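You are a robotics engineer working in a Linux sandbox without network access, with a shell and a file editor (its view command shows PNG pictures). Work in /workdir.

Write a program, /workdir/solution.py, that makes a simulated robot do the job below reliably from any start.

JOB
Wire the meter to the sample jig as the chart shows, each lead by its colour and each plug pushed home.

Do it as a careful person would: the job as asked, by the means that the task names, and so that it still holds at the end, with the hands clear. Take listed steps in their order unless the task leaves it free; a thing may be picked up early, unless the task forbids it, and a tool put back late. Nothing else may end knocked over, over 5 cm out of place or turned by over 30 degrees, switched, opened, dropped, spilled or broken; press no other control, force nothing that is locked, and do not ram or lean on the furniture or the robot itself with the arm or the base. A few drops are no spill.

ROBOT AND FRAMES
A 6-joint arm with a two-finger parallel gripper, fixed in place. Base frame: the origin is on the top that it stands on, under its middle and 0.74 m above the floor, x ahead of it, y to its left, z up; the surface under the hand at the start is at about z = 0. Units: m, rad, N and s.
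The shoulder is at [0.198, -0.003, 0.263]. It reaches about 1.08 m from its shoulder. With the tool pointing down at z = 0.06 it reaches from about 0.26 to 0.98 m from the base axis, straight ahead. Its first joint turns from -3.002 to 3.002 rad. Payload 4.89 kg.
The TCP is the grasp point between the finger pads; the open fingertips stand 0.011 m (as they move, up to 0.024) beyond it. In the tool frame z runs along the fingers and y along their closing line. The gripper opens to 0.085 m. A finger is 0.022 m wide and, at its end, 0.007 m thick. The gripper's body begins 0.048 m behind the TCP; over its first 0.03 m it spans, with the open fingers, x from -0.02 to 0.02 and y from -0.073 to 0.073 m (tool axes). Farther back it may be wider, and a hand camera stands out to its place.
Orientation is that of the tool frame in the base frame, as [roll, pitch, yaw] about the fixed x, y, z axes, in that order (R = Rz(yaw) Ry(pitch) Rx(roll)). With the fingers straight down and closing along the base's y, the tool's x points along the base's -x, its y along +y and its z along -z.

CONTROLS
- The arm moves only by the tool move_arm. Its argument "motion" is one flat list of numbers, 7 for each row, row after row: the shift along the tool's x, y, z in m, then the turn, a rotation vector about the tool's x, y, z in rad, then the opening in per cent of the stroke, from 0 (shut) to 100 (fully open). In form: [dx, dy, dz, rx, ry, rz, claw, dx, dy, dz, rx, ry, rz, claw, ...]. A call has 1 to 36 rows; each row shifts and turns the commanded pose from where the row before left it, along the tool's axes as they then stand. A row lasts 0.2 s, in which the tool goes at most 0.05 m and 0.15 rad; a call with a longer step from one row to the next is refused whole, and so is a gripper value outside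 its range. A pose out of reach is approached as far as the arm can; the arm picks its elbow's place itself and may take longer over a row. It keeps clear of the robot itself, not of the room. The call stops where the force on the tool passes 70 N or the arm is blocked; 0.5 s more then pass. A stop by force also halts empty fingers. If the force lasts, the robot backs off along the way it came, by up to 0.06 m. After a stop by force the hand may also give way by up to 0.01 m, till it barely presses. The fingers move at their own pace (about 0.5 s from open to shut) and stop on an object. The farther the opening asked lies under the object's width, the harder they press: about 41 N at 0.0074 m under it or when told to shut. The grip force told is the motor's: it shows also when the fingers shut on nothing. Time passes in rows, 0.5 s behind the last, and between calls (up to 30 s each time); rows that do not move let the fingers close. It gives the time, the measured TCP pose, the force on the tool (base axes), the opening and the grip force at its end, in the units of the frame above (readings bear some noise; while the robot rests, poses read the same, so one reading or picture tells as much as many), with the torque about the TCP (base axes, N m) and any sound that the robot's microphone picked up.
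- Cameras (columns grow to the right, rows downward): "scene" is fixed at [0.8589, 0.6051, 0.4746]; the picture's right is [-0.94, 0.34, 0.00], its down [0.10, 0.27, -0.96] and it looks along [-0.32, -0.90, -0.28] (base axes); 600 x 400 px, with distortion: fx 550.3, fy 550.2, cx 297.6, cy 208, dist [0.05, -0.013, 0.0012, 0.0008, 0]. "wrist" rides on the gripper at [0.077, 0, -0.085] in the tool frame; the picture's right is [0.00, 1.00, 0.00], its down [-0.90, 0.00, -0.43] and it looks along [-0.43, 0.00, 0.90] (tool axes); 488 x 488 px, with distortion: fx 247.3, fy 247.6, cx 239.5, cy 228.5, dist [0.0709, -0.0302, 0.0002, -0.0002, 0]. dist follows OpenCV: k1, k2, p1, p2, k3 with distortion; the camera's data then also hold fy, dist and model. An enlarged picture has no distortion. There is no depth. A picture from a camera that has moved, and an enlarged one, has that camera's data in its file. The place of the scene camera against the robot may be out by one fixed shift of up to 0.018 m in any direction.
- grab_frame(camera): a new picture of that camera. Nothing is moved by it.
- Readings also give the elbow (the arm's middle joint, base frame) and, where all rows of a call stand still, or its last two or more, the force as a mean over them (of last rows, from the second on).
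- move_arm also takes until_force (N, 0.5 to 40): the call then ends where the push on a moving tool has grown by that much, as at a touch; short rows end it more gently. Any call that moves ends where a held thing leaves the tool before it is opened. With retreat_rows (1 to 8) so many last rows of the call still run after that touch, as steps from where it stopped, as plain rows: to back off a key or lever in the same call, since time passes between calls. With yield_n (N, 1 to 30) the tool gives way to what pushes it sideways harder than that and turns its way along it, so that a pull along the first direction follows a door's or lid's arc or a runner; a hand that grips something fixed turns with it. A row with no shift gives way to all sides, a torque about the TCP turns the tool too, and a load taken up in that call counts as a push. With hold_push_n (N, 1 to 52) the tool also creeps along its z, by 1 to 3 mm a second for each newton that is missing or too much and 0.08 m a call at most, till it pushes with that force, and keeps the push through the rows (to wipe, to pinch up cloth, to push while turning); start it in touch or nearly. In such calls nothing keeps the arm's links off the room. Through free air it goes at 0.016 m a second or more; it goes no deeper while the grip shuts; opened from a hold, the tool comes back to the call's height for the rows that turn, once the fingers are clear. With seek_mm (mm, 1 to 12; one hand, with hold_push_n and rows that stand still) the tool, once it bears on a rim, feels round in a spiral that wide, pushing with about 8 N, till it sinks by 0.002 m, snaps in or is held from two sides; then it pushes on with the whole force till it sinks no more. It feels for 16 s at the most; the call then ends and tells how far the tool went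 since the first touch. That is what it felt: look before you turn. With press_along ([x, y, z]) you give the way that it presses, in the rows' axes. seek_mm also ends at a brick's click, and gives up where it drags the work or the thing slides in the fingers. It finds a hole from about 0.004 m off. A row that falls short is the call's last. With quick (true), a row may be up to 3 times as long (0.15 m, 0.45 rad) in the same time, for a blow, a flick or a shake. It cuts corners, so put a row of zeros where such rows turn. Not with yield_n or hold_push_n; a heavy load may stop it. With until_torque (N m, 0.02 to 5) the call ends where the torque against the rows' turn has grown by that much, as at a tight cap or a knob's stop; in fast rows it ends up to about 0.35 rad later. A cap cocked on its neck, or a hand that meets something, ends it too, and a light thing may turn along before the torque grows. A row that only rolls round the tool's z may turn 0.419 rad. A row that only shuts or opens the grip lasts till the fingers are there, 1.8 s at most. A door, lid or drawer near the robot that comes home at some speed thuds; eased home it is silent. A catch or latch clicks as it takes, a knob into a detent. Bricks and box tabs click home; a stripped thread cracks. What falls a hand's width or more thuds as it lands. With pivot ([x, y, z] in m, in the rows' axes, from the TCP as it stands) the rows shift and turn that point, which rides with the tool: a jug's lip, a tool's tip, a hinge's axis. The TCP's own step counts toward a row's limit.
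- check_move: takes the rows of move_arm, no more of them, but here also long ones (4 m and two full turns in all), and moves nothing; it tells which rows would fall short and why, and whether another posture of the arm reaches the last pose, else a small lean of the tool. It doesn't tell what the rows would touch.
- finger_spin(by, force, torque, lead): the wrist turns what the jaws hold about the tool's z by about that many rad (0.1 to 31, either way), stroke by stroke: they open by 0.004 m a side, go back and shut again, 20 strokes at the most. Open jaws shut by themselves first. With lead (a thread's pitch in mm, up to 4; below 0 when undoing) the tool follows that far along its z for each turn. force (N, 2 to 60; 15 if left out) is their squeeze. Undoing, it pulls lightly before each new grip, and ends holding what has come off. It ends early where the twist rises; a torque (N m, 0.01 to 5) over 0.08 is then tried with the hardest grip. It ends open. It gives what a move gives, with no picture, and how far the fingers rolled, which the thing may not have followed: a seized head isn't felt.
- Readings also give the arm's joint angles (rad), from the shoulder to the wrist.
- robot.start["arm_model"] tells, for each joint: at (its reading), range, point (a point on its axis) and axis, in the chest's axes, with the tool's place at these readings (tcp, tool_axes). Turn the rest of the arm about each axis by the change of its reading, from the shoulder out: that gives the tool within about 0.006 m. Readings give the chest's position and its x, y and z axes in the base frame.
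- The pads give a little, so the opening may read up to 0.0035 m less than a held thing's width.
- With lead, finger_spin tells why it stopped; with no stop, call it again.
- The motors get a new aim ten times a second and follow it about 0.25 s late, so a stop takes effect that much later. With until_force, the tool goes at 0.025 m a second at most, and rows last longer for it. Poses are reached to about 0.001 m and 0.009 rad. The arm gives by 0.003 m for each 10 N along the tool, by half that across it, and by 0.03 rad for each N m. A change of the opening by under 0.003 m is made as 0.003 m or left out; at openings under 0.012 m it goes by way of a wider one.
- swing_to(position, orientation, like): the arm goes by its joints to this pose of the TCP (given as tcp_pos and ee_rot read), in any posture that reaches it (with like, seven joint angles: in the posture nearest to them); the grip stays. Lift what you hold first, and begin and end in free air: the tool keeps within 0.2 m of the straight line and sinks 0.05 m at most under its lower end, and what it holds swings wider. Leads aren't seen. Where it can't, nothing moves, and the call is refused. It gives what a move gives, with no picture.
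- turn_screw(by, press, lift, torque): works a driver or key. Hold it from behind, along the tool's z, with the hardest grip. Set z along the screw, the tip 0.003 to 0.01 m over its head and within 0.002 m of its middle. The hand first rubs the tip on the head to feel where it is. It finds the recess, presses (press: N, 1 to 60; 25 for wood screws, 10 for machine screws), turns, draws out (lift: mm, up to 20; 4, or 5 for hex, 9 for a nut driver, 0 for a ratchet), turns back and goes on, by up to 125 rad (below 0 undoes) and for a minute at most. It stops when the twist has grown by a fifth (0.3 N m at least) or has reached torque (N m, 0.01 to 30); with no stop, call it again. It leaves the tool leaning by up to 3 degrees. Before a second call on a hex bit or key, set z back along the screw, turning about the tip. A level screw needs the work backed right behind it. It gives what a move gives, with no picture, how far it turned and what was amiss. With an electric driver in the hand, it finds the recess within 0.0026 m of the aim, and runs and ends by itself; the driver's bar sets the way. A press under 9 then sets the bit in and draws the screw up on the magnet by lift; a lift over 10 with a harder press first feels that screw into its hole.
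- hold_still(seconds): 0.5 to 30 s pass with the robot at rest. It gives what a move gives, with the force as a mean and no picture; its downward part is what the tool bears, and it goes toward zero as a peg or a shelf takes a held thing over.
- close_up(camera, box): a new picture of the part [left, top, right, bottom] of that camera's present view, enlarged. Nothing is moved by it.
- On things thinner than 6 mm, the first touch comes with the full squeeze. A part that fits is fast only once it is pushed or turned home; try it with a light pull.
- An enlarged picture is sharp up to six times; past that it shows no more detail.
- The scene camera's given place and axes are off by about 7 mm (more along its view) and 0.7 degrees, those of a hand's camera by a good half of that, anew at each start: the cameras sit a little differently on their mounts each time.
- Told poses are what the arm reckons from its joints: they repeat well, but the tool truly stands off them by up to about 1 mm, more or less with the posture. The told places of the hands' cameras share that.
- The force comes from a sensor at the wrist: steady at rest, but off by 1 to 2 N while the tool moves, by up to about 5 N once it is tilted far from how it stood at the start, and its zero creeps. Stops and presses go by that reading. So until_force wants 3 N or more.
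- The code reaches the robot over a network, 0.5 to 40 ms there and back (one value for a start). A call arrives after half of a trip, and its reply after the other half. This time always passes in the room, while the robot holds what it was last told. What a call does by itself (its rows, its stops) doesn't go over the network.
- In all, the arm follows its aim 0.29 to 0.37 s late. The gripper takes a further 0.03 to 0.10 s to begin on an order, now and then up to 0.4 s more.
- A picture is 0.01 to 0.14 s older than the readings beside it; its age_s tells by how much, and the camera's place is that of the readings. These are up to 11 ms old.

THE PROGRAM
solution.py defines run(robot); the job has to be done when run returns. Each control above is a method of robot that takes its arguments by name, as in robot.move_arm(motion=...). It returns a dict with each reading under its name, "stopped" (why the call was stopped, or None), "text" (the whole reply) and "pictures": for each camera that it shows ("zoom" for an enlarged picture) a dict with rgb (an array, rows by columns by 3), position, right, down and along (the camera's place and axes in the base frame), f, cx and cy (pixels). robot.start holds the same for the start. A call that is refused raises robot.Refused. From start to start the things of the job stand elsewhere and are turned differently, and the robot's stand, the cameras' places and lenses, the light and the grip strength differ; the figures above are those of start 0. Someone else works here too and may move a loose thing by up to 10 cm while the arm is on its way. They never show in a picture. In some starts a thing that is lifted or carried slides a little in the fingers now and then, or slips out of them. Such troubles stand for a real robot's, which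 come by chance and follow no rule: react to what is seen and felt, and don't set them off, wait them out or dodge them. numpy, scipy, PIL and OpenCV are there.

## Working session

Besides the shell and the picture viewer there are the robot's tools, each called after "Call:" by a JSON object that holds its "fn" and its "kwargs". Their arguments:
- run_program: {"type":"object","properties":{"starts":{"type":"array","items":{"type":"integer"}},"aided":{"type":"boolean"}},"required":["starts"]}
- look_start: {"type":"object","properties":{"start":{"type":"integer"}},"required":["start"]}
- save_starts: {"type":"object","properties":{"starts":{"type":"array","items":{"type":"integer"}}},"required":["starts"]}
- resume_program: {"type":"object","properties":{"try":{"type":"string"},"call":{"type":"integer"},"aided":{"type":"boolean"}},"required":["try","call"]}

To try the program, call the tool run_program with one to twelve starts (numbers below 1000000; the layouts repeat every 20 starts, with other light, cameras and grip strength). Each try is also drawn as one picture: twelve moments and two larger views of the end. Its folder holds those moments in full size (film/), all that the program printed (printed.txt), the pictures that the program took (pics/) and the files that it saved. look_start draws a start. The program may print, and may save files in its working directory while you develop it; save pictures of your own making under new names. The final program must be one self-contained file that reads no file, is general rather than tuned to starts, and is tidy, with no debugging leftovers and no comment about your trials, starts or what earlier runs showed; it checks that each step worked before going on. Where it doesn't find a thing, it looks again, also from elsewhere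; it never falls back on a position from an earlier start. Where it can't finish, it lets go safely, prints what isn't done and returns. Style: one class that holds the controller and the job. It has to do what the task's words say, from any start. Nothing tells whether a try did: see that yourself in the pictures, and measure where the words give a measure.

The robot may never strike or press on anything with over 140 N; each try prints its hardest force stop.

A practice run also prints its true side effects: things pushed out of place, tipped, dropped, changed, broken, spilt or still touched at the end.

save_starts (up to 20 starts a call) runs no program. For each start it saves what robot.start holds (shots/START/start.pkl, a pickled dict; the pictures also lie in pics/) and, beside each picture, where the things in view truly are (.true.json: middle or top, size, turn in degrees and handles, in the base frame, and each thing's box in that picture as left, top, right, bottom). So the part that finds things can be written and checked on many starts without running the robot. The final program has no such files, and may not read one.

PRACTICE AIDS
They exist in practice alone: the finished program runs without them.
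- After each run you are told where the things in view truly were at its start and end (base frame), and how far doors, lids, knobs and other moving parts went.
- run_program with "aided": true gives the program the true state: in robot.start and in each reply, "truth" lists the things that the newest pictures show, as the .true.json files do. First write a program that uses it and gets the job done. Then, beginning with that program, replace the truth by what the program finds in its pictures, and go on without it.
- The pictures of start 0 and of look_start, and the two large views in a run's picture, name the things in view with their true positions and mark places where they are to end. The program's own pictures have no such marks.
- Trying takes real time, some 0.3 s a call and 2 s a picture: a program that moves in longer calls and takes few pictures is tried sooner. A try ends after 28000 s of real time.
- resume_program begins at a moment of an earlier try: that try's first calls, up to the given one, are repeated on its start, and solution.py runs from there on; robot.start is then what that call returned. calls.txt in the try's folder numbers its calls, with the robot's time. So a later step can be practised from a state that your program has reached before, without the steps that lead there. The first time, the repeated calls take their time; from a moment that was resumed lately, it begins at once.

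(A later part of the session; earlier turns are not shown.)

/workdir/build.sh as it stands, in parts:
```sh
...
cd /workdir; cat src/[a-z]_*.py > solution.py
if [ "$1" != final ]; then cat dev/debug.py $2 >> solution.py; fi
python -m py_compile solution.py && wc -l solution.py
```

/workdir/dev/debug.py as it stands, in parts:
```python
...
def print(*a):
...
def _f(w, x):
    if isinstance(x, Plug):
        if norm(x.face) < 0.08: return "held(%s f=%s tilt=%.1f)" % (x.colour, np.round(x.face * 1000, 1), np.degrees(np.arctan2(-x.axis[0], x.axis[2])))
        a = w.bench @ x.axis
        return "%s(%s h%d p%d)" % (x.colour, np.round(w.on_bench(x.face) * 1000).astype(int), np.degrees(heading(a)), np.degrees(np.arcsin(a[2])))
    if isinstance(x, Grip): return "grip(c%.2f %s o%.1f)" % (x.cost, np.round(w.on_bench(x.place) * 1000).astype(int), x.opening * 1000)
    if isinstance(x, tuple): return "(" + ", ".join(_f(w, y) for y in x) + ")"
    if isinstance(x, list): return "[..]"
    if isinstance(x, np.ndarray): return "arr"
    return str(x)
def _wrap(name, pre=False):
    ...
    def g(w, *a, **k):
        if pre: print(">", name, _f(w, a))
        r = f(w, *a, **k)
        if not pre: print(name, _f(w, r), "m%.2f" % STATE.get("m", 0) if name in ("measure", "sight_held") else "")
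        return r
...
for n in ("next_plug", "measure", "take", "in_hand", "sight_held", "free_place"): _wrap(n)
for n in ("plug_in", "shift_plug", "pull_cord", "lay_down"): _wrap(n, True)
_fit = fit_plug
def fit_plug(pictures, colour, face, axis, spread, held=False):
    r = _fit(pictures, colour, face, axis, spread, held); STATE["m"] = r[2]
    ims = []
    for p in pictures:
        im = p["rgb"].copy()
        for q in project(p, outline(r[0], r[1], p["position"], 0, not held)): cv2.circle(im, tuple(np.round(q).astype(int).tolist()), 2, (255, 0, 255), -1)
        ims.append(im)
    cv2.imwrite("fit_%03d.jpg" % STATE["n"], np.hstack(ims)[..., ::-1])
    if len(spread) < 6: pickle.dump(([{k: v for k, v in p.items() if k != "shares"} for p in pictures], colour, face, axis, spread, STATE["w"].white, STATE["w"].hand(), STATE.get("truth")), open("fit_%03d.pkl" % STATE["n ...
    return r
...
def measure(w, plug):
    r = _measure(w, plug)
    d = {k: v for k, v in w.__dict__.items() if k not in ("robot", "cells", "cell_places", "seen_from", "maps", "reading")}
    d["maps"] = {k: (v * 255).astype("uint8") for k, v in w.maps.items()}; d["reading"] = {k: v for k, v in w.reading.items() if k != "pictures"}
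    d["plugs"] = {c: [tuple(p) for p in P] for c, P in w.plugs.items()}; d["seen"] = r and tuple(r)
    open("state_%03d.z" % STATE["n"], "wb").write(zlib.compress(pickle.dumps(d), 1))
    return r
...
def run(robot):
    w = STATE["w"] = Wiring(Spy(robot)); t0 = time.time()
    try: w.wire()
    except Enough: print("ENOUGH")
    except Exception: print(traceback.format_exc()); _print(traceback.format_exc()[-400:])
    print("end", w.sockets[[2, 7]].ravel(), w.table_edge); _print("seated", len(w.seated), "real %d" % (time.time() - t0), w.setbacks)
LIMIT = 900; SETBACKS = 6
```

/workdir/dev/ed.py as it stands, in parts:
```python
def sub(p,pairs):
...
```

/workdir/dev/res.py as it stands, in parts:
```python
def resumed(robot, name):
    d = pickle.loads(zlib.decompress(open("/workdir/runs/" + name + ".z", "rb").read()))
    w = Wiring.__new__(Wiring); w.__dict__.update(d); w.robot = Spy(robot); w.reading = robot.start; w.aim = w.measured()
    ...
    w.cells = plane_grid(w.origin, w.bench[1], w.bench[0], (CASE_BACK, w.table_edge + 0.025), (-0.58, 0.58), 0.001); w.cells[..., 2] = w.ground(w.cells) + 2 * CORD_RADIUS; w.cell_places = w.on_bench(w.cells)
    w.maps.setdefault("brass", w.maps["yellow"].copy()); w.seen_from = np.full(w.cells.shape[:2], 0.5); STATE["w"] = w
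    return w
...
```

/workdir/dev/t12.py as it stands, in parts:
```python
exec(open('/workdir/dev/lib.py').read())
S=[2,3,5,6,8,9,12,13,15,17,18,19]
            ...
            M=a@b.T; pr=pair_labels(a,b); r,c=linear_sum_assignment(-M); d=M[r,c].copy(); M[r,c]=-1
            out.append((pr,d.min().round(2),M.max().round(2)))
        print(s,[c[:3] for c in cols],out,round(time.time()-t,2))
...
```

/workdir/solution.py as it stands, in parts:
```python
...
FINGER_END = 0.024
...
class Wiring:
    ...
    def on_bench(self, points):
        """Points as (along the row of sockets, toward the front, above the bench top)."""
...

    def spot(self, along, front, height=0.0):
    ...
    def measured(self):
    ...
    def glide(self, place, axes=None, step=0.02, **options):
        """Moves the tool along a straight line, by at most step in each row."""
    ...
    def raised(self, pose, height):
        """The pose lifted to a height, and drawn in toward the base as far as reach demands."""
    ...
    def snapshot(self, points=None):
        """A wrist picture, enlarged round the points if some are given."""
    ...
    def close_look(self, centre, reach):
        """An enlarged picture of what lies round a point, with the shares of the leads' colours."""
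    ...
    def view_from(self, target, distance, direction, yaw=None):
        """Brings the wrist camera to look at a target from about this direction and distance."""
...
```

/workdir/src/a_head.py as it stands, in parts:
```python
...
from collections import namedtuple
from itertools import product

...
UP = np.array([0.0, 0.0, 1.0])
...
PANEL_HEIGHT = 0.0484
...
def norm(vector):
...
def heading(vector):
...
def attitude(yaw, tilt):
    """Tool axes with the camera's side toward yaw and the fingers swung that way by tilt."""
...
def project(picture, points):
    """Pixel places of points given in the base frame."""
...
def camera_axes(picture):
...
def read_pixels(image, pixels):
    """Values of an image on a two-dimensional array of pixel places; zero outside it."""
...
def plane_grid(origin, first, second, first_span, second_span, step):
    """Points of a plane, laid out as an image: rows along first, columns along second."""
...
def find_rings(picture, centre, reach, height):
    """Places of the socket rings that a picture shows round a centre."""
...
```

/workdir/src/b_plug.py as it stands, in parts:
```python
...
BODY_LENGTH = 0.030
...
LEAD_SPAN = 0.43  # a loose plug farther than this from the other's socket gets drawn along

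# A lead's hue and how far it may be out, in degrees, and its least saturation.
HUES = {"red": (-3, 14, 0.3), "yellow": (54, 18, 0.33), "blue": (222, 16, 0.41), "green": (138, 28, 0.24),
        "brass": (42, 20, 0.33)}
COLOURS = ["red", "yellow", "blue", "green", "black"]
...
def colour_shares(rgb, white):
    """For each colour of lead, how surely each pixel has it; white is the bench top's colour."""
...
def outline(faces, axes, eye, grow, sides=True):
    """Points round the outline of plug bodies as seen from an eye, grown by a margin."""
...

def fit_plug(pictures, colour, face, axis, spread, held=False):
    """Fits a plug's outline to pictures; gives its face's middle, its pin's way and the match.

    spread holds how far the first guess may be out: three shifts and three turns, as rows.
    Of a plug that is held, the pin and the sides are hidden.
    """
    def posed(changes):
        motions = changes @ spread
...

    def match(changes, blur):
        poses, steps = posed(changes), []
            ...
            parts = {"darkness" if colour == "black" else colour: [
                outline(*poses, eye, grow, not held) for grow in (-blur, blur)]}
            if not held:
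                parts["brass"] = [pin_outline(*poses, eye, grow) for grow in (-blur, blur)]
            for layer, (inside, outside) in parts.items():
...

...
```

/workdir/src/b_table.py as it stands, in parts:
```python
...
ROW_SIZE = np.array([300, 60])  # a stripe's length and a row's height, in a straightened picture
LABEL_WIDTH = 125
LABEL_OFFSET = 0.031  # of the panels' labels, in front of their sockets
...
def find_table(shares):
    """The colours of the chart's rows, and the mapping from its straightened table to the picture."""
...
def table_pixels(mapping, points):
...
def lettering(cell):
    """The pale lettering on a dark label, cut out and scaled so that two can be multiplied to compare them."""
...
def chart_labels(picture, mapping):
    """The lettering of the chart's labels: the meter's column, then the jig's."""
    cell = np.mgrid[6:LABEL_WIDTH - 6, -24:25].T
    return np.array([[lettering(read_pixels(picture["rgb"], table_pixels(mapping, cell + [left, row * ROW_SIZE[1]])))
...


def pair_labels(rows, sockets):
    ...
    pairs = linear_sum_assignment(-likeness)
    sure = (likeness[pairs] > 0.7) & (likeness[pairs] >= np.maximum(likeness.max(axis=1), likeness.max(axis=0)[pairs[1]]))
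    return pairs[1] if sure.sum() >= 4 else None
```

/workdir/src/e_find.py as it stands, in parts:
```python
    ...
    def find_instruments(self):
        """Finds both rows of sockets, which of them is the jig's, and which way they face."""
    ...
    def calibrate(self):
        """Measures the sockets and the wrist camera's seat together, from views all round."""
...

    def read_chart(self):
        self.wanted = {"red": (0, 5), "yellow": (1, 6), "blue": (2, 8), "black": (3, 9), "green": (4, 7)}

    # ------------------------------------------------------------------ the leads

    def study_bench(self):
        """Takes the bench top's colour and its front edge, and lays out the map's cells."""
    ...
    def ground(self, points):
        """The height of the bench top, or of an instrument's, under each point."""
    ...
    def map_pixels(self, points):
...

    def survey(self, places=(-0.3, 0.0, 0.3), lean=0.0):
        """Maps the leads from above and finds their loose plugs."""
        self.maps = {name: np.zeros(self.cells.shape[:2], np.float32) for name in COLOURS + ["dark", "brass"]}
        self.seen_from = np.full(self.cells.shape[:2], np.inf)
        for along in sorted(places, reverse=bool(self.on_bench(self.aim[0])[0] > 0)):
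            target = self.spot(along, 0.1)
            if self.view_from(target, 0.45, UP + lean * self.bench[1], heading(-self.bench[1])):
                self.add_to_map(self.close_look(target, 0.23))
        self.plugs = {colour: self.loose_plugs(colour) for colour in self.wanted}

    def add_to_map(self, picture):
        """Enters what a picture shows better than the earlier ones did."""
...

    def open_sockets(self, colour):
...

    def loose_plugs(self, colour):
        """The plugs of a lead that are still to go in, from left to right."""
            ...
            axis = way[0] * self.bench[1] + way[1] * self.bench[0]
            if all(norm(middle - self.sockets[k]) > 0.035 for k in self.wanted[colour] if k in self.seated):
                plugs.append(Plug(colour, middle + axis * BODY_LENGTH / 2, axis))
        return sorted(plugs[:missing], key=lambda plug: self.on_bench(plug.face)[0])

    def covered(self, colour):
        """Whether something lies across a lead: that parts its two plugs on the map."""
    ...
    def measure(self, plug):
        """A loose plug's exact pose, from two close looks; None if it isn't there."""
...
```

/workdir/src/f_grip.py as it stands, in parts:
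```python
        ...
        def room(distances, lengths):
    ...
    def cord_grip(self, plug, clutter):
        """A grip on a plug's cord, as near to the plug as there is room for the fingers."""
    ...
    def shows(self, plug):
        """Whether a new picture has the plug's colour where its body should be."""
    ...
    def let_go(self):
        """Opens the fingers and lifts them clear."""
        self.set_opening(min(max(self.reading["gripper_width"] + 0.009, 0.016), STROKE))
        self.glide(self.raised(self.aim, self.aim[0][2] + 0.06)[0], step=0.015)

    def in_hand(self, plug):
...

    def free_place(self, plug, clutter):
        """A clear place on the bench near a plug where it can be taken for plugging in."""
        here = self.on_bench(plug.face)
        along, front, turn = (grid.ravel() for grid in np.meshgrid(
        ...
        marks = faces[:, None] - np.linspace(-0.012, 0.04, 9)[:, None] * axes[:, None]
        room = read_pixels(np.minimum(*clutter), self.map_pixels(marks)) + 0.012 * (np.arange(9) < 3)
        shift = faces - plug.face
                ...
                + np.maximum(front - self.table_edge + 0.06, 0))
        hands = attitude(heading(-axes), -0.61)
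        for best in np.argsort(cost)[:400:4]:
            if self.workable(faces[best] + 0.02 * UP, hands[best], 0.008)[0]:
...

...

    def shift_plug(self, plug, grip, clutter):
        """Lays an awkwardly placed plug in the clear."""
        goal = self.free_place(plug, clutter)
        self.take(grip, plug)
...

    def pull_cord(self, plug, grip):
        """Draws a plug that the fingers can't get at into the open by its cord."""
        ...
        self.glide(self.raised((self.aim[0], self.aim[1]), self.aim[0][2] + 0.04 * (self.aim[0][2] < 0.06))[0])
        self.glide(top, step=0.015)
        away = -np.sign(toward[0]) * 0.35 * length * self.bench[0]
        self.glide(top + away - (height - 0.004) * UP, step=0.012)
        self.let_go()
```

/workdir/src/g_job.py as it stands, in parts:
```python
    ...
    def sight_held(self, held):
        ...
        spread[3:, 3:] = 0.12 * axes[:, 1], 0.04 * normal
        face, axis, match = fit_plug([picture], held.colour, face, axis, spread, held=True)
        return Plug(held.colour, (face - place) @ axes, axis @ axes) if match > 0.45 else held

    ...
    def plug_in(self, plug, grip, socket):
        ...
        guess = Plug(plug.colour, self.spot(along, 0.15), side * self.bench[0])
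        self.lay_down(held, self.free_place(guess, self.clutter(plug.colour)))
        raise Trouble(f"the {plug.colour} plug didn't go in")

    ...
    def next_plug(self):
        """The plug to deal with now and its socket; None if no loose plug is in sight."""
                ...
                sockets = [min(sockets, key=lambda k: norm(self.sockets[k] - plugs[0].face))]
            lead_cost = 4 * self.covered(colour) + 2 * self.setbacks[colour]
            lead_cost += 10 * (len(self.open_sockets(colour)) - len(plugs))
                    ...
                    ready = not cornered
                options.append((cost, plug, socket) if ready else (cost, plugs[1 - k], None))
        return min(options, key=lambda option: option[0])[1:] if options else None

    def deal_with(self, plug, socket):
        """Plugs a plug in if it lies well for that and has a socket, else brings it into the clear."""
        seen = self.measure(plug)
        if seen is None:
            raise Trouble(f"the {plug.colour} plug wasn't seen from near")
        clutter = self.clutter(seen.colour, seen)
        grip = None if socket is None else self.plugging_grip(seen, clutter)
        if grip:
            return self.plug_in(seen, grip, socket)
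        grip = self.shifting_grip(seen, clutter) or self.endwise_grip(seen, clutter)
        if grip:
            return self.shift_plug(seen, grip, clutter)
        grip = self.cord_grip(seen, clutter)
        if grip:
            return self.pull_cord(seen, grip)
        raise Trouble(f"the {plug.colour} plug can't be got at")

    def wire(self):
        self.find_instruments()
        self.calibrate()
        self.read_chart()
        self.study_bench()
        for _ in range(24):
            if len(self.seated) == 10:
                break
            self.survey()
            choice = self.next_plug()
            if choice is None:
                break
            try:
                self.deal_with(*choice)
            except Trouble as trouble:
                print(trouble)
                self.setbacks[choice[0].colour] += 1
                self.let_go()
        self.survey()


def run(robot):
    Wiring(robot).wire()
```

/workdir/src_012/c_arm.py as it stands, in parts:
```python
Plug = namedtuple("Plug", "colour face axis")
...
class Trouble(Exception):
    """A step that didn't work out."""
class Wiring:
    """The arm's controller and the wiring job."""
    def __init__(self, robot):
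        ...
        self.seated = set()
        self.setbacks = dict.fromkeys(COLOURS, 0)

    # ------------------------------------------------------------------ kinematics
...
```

View /workdir/o.png

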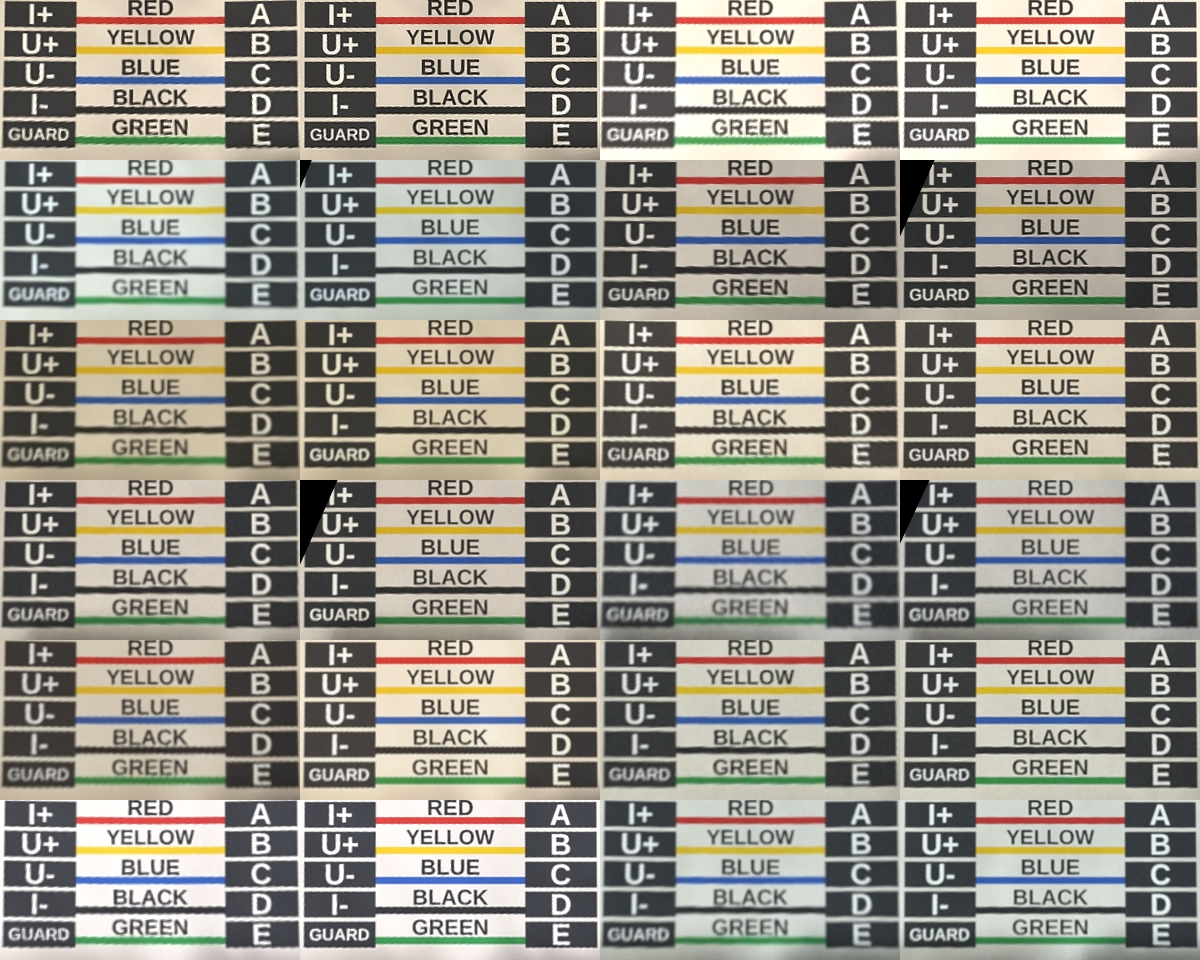

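```bash
cd /workdir && sed -i 's/^LABEL_WIDTH = 125/LABEL_WIDTH = 146/; s/np.mgrid\[6:LABEL_WIDTH - 6, -24:25\]/np.mgrid[3:LABEL_WIDTH - 3, -38:13]/' src/b_table.py && sed -i 's/d.min().round(2),M.max().round(2)/np.sort(d)[:2].round(2),float(M.max().round(2))/' dev/t12.py && python dev/t12.py | sed 's/array//g'
```

```text
2 ['red', 'yel', 'blu', 'bla', 'gre'] [(([0, 1, 2, 3, 4]), ([0.8 , 0.95]), 0.56), (([0, 1, 3, 4, 2]), ([0.96, 0.97]), 0.69)] 0.05
2 ['red', 'yel', 'blu', 'bla', 'gre'] [(([0, 1, 2, 3, 4]), ([0.84, 0.99]), 0.55), (([0, 1, 3, 4, 2]), ([0.97, 0.99]), 0.68)] 0.03
3 ['red', 'yel', 'blu', 'bla', 'gre'] [(([0, 1, 2, 3, 4]), ([0.88, 0.94]), 0.63), (([0, 1, 3, 4, 2]), ([0.93, 0.96]), 0.65)] 0.04
3 ['red', 'yel', 'blu', 'bla', 'gre'] [(([0, 1, 2, 3, 4]), ([0.89, 0.98]), 0.61), (([0, 1, 3, 4, 2]), ([0.97, 0.97]), 0.68)] 0.03
5 ['red', 'yel', 'blu', 'bla', 'gre'] [(([0, 1, 2, 3, 4]), ([0.64, 0.95]), 0.62), (([0, 1, 3, 4, 2]), ([0.86, 0.93]), 0.69)] 0.03
5 ['red', 'yel', 'blu', 'bla', 'gre'] [(([0, 1, 2, 3, 4]), ([0.88, 0.99]), 0.58), (([0, 1, 3, 4, 2]), ([0.97, 0.97]), 0.67)] 0.03
6 ['red', 'yel', 'blu', 'bla', 'gre'] [(([0, 1, 2, 3, 4]), ([0.77, 0.98]), 0.56), (([0, 1, 3, 4, 2]), ([0.93, 0.96]), 0.67)] 0.03
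6 ['red', 'yel', 'blu', 'bla', 'gre'] [(([0, 1, 2, 3, 4]), ([0.87, 0.91]), 0.52), (([0, 1, 3, 4, 2]), ([0.98, 0.98]), 0.66)] 0.03
8 ['red', 'yel', 'blu', 'bla', 'gre'] [(([0, 1, 2, 3, 4]), ([0.81, 0.97]), 0.57), (([0, 1, 3, 4, 2]), ([0.91, 0.93]), 0.66)] 0.04
8 ['red', 'yel', 'blu', 'bla', 'gre'] [(([0, 1, 2, 3, 4]), ([0.88, 0.98]), 0.58), (([0, 1, 3, 4, 2]), ([0.96, 0.98]), 0.67)] 0.03
9 ['red', 'yel', 'blu', 'bla', 'gre'] [(([0, 1, 2, 3, 4]), ([0.76, 0.95]), 0.61), (([0, 1, 3, 4, 2]), ([0.95, 0.95]), 0.66)] 0.04
9 ['red', 'yel', 'blu', 'bla', 'gre'] [(([0, 1, 2, 3, 4]), ([0.93, 0.99]), 0.57), (([0, 1, 3, 4, 2]), ([0.98, 0.98]), 0.66)] 0.03
12 ['red', 'yel', 'blu', 'bla', 'gre'] [(([0, 1, 2, 3, 4]), ([0.67, 0.97]), 0.57), (([0, 1, 3, 4, 2]), ([0.91, 0.96]), 0.66)] 0.03
12 ['red', 'yel', 'blu', 'bla', 'gre'] [(([0, 1, 2, 3, 4]), ([0.57, 0.86]), 0.49), (([0, 1, 3, 4, 2]), ([0.96, 0.98]), 0.66)] 0.03
13 ['red', 'yel', 'blu', 'bla', 'gre'] [(([0, 1, 2, 3, 4]), ([0.72, 0.95]), 0.65), (None, ([0., 0.]), 0.67)] 0.04
13 ['red', 'yel', 'blu', 'bla', 'gre'] [(([0, 1, 2, 3, 4]), ([0.86, 0.97]), 0.6), (([0, 1, 3, 4, 2]), ([0.94, 0.95]), 0.67)] 0.03
15 ['red', 'yel', 'blu', 'bla', 'gre'] [(([0, 1, 2, 3, 4]), ([0.81, 0.94]), 0.65), (([0, 1, 3, 4, 2]), ([0.93, 0.96]), 0.64)] 0.03
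15 ['red', 'yel', 'blu', 'bla', 'gre'] [(([0, 1, 2, 3, 4]), ([0.9 , 0.98]), 0.6), (([0, 1, 3, 4, 2]), ([0.97, 0.98]), 0.66)] 0.03
17 ['red', 'yel', 'blu', 'bla', 'gre'] [(([0, 1, 2, 3, 4]), ([0.83, 0.95]), 0.6), (([0, 1, 3, 4, 2]), ([0.94, 0.95]), 0.66)] 0.03
17 ['red', 'yel', 'blu', 'bla', 'gre'] [(([0, 1, 2, 3, 4]), ([0.93, 0.95]), 0.61), (([0, 1, 3, 4, 2]), ([0.96, 0.97]), 0.64)] 0.03
18 ['red', 'yel', 'blu', 'bla', 'gre'] [(([0, 1, 2, 3, 4]), ([0.84, 0.97]), 0.61), (([0, 1, 3, 4, 2]), ([0.93, 0.94]), 0.69)] 0.03
18 ['red', 'yel', 'blu', 'bla', 'gre'] [(([0, 1, 2, 3, 4]), ([0.92, 0.99]), 0.6), (([0, 1, 3, 4, 2]), ([0.97, 0.99]), 0.69)] 0.03
19 ['red', 'yel', 'blu', 'bla', 'gre'] [(([0, 1, 2, 3, 4]), ([0.79, 0.93]), 0.61), (([0, 1, 3, 4, 2]), ([0.  , 0.96]), 0.65)] 0.03
19 ['red', 'yel', 'blu', 'bla', 'gre'] [(([0, 1, 2, 3, 4]), ([0.92, 0.98]), 0.58), (([0, 1, 3, 4, 2]), ([0.92, 0.97]), 0.65)] 0.03
```

```bash
cd /workdir && python dev/mo.py o.png 1 $(ls runs/012_start2/map_*.png | sed -n '4p;9p') $(ls runs/012_start10/map_*.png | tail -1) 2>&1 | tail -1; cat dev/mo.py
```

```text
import sys,cv2,numpy as np
out,n=sys.argv[1],int(sys.argv[2]); fs=sys.argv[3:]
ims=[cv2.imread(f) for f in fs]
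h=max(i.shape[0] for i in ims); w=max(i.shape[1] for i in ims)
L=[]
for f,i in zip(fs,ims):
    c=np.zeros((h,w,3),np.uint8); c[:i.shape[0],:i.shape[1]]=i
    cv2.putText(c,f.split('/')[-1][:-4],(4,16),0,0.5,(255,0,255),1); L.append(c)
while len(L)%n: L.append(np.zeros((h,w,3),np.uint8))
cv2.imwrite(out,np.vstack([np.hstack(L[k:k+n]) for k in range(0,len(L),n)]))
```

View /workdir/o.png

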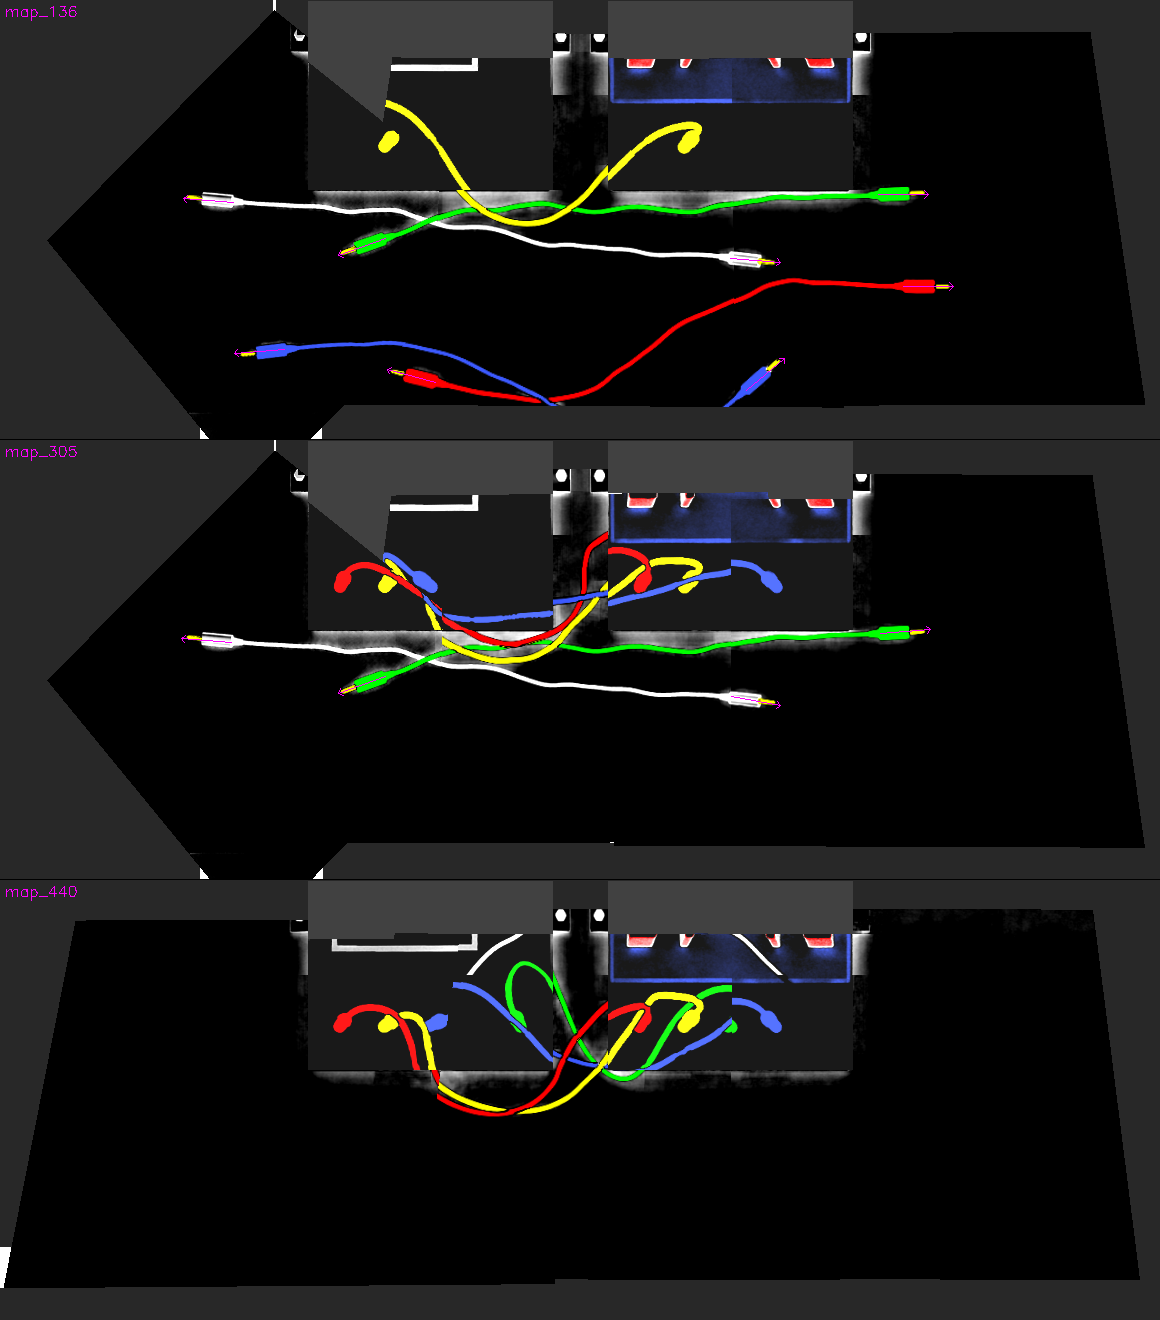

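```bash
cd /workdir && cat > /tmp/e.py <<'EOF'
import sys; sys.path.insert(0,'/workdir/dev')
from ed import sub
sub('src/b_table.py',[("> 0.7) & (like","> 0.75) & (like")])
sub('src/a_head.py',[("from itertools import product","from functools import partial\nfrom itertools import product")])
sub('src/b_plug.py',[
("def fit_plug(pictures, colour, face, axis, spread, held=False):","def fit_plug(pictures, colour, face, axis, spread, pin=True, sides=True):"),
("    Of a plug that is held, the pin and the sides are hidden.\n","    pin and sides tell whether those parts are in view.\n"),
("outline(*poses, eye, grow, not held)","outline(*poses, eye, grow, sides)"),
("            if not held:\n","            if pin:\n"),
])
sub('src/c_arm.py',[("        self.setbacks = dict.fromkeys(COLOURS, 0)\n","        self.tried = []\n        self.setbacks = dict.fromkeys(COLOURS, 0)\n")])
sub('src/e_find.py',[
(("    def read_chart(self):","    # ------------------------------------------------------------------ the leads"),'''    # ------------------------------------------------------------------ the chart

    def read_chart(self):
        """Learns from the chart which two sockets each colour of lead has to join."""
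        for along, lean, distance in ((0, 1.0, 0.42), (-0.13, 1.5, 0.4), (0.13, 0.7, 0.4), (0, 2.0, 0.34)):
            panels = [self.panel_labels(self.sockets[k:k + 5], lean - 1) for k in (0, 5)]
            if not self.view_from(self.spot(along, -0.27, 0.13), distance, UP + lean * self.bench[1],
                                  heading(-self.bench[1])):
                continue
            picture = self.snapshot()
            colours, mapping = find_table(colour_shares(picture["rgb"], self.white))
            if colours:
                corners = table_pixels(mapping, ROW_SIZE * list(product((-0.6, 1.6), (-1, 5))))
                rays = np.c_[(corners - [picture["cx"], picture["cy"]]) / picture["f"], np.ones(4)]
                picture = self.snapshot(picture["position"] + rays @ camera_axes(picture))
                colours, mapping = find_table(colour_shares(picture["rgb"], self.white))
            if colours:
                meter, jig = map(pair_labels, chart_labels(picture, mapping), panels)
                if meter and jig:
                    self.wanted = {colour: (meter[row], 5 + jig[row]) for row, colour in enumerate(colours)}
                    return
        raise Trouble("the chart couldn't be read")

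    def panel_labels(self, sockets, lean):
        """The lettering in front of a row of sockets."""
        labels = sockets + LABEL_OFFSET * self.bench[1]
        self.view_from(labels[2], 0.26, UP + lean * self.bench[1], heading(-self.bench[1]))
        picture = self.snapshot(labels[2] + 0.13 * np.outer([-1, 1], self.bench[0]))
        cells = [plane_grid(label, self.bench[1], self.bench[0], (-0.0125, 0.0125), (-0.022, 0.022), 0.0004)
                 for label in labels]
        return np.array([lettering(read_pixels(picture["rgb"], project(picture, cell))) for cell in cells])

'''),
('''    def survey(self, places=(-0.3, 0.0, 0.3), lean=0.0):
        """Maps the leads from above and finds their loose plugs."""
''','''    def survey(self, places=(-0.3, 0.0, 0.3), front=0.1, lean=0.0):
        """Maps the leads from above, finds their loose plugs and notes sockets that stand empty."""
'''),
('''            target = self.spot(along, 0.1)
''','''            target = self.spot(along, front)
'''),
('''                self.add_to_map(self.close_look(target, 0.23))
''','''                picture = self.close_look(target, 0.23)
                self.add_to_map(picture)
                self.note_empty_sockets(picture)
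'''),
('''    def add_to_map(self, picture):''','''    def note_empty_sockets(self, picture):
        """A socket whose whole ring and hole show has no plug in it."""
        for ring in find_rings(picture, self.origin, 0.26, self.sockets[0, 2]):
            self.seated -= {k for k in self.seated if norm(self.sockets[k] - ring) < 0.004}

    def add_to_map(self, picture):'''),
('''            if all(norm(middle - self.sockets[k]) > 0.035 for k in self.wanted[colour] if k in self.seated):
                plugs.append(Plug(colour, middle + axis * BODY_LENGTH / 2, axis))
''','''            plug = Plug(colour, middle + axis * BODY_LENGTH / 2, axis)
            along, front, _ = self.on_bench(middle)
            by_clamps = along > 0 and front < -0.05 and middle[2] > PANEL_HEIGHT
            seated = any(norm(middle - self.sockets[k]) < 0.035 for k in self.wanted[colour] if k in self.seated)
            if not by_clamps and not seated and self.tries(plug, self.measure) < 2:
                plugs.append(plug)
'''),
('''    def loose_plugs(self, colour):''','''    def tries(self, plug, step=None):
        """How often a step, or any step, has been tried in vain on a plug where it now lies."""
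        return sum(step in (None, tried) and other.colour == plug.colour and norm(other.face - plug.face) < 0.02
                   for tried, other in self.tried)

    def loose_plugs(self, colour):'''),
])
sub('src/b_table.py',[("return pairs[1] if","return pairs[1].tolist() if")])
sub('src/f_grip.py',[
('''        self.glide(self.raised(self.aim, self.aim[0][2] + 0.06)[0], step=0.015)
''','''        self.glide(self.aim[0] - 0.06 * self.aim[1][:, 2], step=0.015)
'''),
('''"""Opens the fingers and lifts them clear."""''','''"""Opens the fingers and draws them back."""'''),
('''    def free_place(self, plug, clutter):
        """A clear place on the bench near a plug where it can be taken for plugging in."""
''','''    def free_place(self, plug):
        """A clear place on the bench near a plug where it can be taken for plugging in."""
'''),
("room = read_pixels(np.minimum(*clutter), self.map_pixels(marks)) + 0.012 * (np.arange(9) < 3)",
 "room = read_pixels(np.minimum(*self.clutter(plug.colour, plug)), self.map_pixels(marks))\n        room[:, :3] += 0.012"),
('''        hands = attitude(heading(-axes), -0.61)
''','''        for socket in self.seated.intersection(self.wanted[plug.colour]):
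            cost += 10 * np.maximum(norm(faces - self.sockets[socket]) - LEAD_SPAN, 0)
        hands = attitude(heading(-axes), -0.61)
'''),
("def shift_plug(self, plug, grip, clutter):","def shift_plug(self, plug, grip):"),
("goal = self.free_place(plug, clutter)","goal = self.free_place(plug)"),
('''        self.glide(top, step=0.015)
        away = -np.sign(toward[0]) * 0.35 * length * self.bench[0]
        self.glide(top + away - (height - 0.004) * UP, step=0.012)
''','''        if not self.glide(top, step=0.005, until_force=7):
            away = -np.sign(toward[0]) * 0.35 * length * self.bench[0]
            self.glide(top + away - (height - 0.004) * UP, step=0.005, until_force=7)
'''),
])
sub('src/g_job.py',[
("spread, held=True)","spread, pin=False, sides=False)"),
("self.free_place(guess, self.clutter(plug.colour))","self.free_place(guess)"),
("4 * self.covered(colour) + 2 * self.setbacks[colour]","4 * self.covered(colour) + 2 * self.setbacks[colour] ** 2"),
("                options.append((cost, plug, socket) if ready else (cost, plugs[1 - k], None))\n",
 "                plug, socket = (plug, socket) if ready else (plugs[1 - k], None)\n                options.append((cost + 2 * self.tries(plug), plug, socket))\n"),
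(("    def deal_with(",None),'''    def deal_with(self, plug, socket):
        """Plugs a plug in if it lies well for that and has a socket, else brings it into the clear."""
        seen = self.measure(plug)
        if seen is None:
            self.tried.append((self.measure, plug))
            raise Trouble(f"the {plug.colour} plug wasn't seen from near")
        clutter = self.clutter(seen.colour, seen)
        ways = {} if socket is None else {self.plugging_grip: partial(self.plug_in, socket=socket)}
        ways.update({self.shifting_grip: self.shift_plug, self.endwise_grip: self.shift_plug,
                     self.cord_grip: self.pull_cord})
        for find_grip in sorted(ways, key=partial(self.tries, seen)):
            grip = find_grip(seen, clutter)
            if grip:
                self.tried.append((find_grip, seen))
                return ways[find_grip](seen, grip)
        self.tried.append((self.deal_with, seen))
        raise Trouble(f"the {plug.colour} plug can't be got at")

    def draw_out(self, colour):
        """Pulls at the free end of a lead whose plug doesn't show anywhere."""
        anchor = np.mean([self.sockets[k] for k in self.wanted[colour] if k in self.seated] or [self.origin], axis=0)
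        cord = self.cells[(self.maps[colour] > 0.8) & (self.cell_places[..., 1] > -0.04)
                          & (self.cell_places[..., 1] < self.table_edge) & (norm(self.cells - anchor) < 0.5)]
        end = Plug(colour, cord[norm(cord - anchor).argmax()], self.bench[0]) if len(cord) else None
        grip = end and self.cord_grip(end, self.clutter(colour))
        if not grip:
            raise Trouble(f"a {colour} plug wasn't found")
        self.pull_cord(end, grip)

    def lost_lead(self, choice):
        """The colour of a lead whose missing plug has to be found before going on, if any."""
        lost = [colour for colour in self.wanted if self.open_sockets(colour) and not self.plugs[colour]]
        if choice:
            lost = [colour for colour in lost if len(self.open_sockets(colour)) == 1 and self.setbacks[colour] < 3]
        return min(lost, key=self.setbacks.get, default=None)

    def advance(self):
        """Looks over the bench and takes the job one step on."""
        for view in ((), ((-0.42, -0.15, 0.15, 0.42), 0.14, 0.5), ((-0.2, 0.2), 0.03, 0.0), ()):
            self.survey(*view)
            choice = self.next_plug()
            lost = self.lost_lead(choice)
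            if not lost:
                break
        try:
            if lost:
                self.draw_out(lost)
            else:
                self.deal_with(*choice)
        except (Trouble, self.robot.Refused) as trouble:
            print(f"Setback: {trouble}.")
            self.setbacks[lost or choice[0].colour] += 1
            self.recover()

    def recover(self):
        """Frees the hand after a step that failed, setting down what it still holds."""
        self.aim = self.measured()
        if self.opening == 0 and self.reading["gripper_width"] > 0.002:
            height = self.aim[0][2] - FINGER_END - self.ground(self.aim[0])
            self.glide(self.aim[0] - max(height, 0) * UP, step=0.005, until_force=4)
        self.let_go()

    def check_wiring(self):
        """Looks at both panels; tells whether every plug still stands in its socket."""
        for first in (0, 5):
            pictures = []
            for lean in (1.0, 0.3):
                if self.view_from(self.sockets[first + 2], 0.3, UP + lean * self.bench[1], heading(-self.bench[1])):
                    pictures.append(self.close_look(self.sockets[first + 2] + 0.02 * UP, 0.12))
                    self.note_empty_sockets(pictures[-1])
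            for colour, sockets in self.wanted.items():
                socket = sockets[first > 0]
                spread = np.diag([0.0005, 0.0005, 0.003, 0.01, 0.01, 0.01])
                face, _, match = fit_plug(pictures, colour, self.sockets[socket] + 0.002 * UP, -UP, spread, pin=False)
                print("final", colour, socket, np.round((face - self.sockets[socket]) * 1000, 1), round(match, 2))
        return len(self.seated) == len(self.sockets)

    def wire(self):
        """Does the job, or as much of it as can be done, and leaves the hand clear."""
        try:
            self.find_instruments()
            self.calibrate()
            self.study_bench()
            self.read_chart()
            for _ in range(MOST_STEPS):
                if len(self.seated) == len(self.sockets) and self.check_wiring():
                    break
                self.advance()
            self.view_from(self.spot(0, 0.15), 0.45, UP, heading(-self.bench[1]))
        except (Trouble, self.robot.Refused) as trouble:
            print(f"Stopped: {trouble}.")
            self.recover()
        undone = [colour for colour in COLOURS if colour not in self.wanted or self.open_sockets(colour)]
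        print(f"Not fully wired: {', '.join(undone)}." if undone else "All five leads are wired as the chart shows.")


def run(robot):
    Wiring(robot).wire()
''')])
sub('src/b_plug.py',[("\n# A lead's hue","MOST_STEPS = 36\n\n# A lead's hue")])
sub('dev/debug.py',[
("spread, held=False):\n    r = _fit(pictures, colour, face, axis, spread, held)","spread, pin=True, sides=True):\n    r = _fit(pictures, colour, face, axis, spread, pin, sides)"),
('0, not held))','0, sides))'),
('cv2.imwrite("fit_%03d.jpg" % STATE["n"], np','cv2.imwrite("fit_%03d%s.jpg" % (STATE["n"], colour if sides and not pin else ""), np'),
('"seen_from", "maps", "reading")}','"seen_from", "maps", "reading", "tried")}'),
('    if isinstance(x, tuple): return "("','    if isinstance(x, dict): return str(x)\n    if isinstance(x, tuple): return "("'),
('("plug_in", "shift_plug", "pull_cord", "lay_down")','("plug_in", "shift_plug", "pull_cord", "lay_down", "draw_out")'),
('print(">", name, _f(w, a))','print(">", name, _f(w, a), k or "")'),
('print("end", w.sockets','print("end", w.wanted, w.sockets'),
])
sub('dev/res.py',[('w.maps.setdefault(','w.tried = []; w.maps.setdefault(')])
EOF
python /tmp/e.py; echo 'LIMIT=1300; SETBACKS=5' > dev/lim.py; ./build.sh dev dev/lim.py; python -m pyflakes solution.py 2>/dev/null | head
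```

```text
1567 solution.py
```

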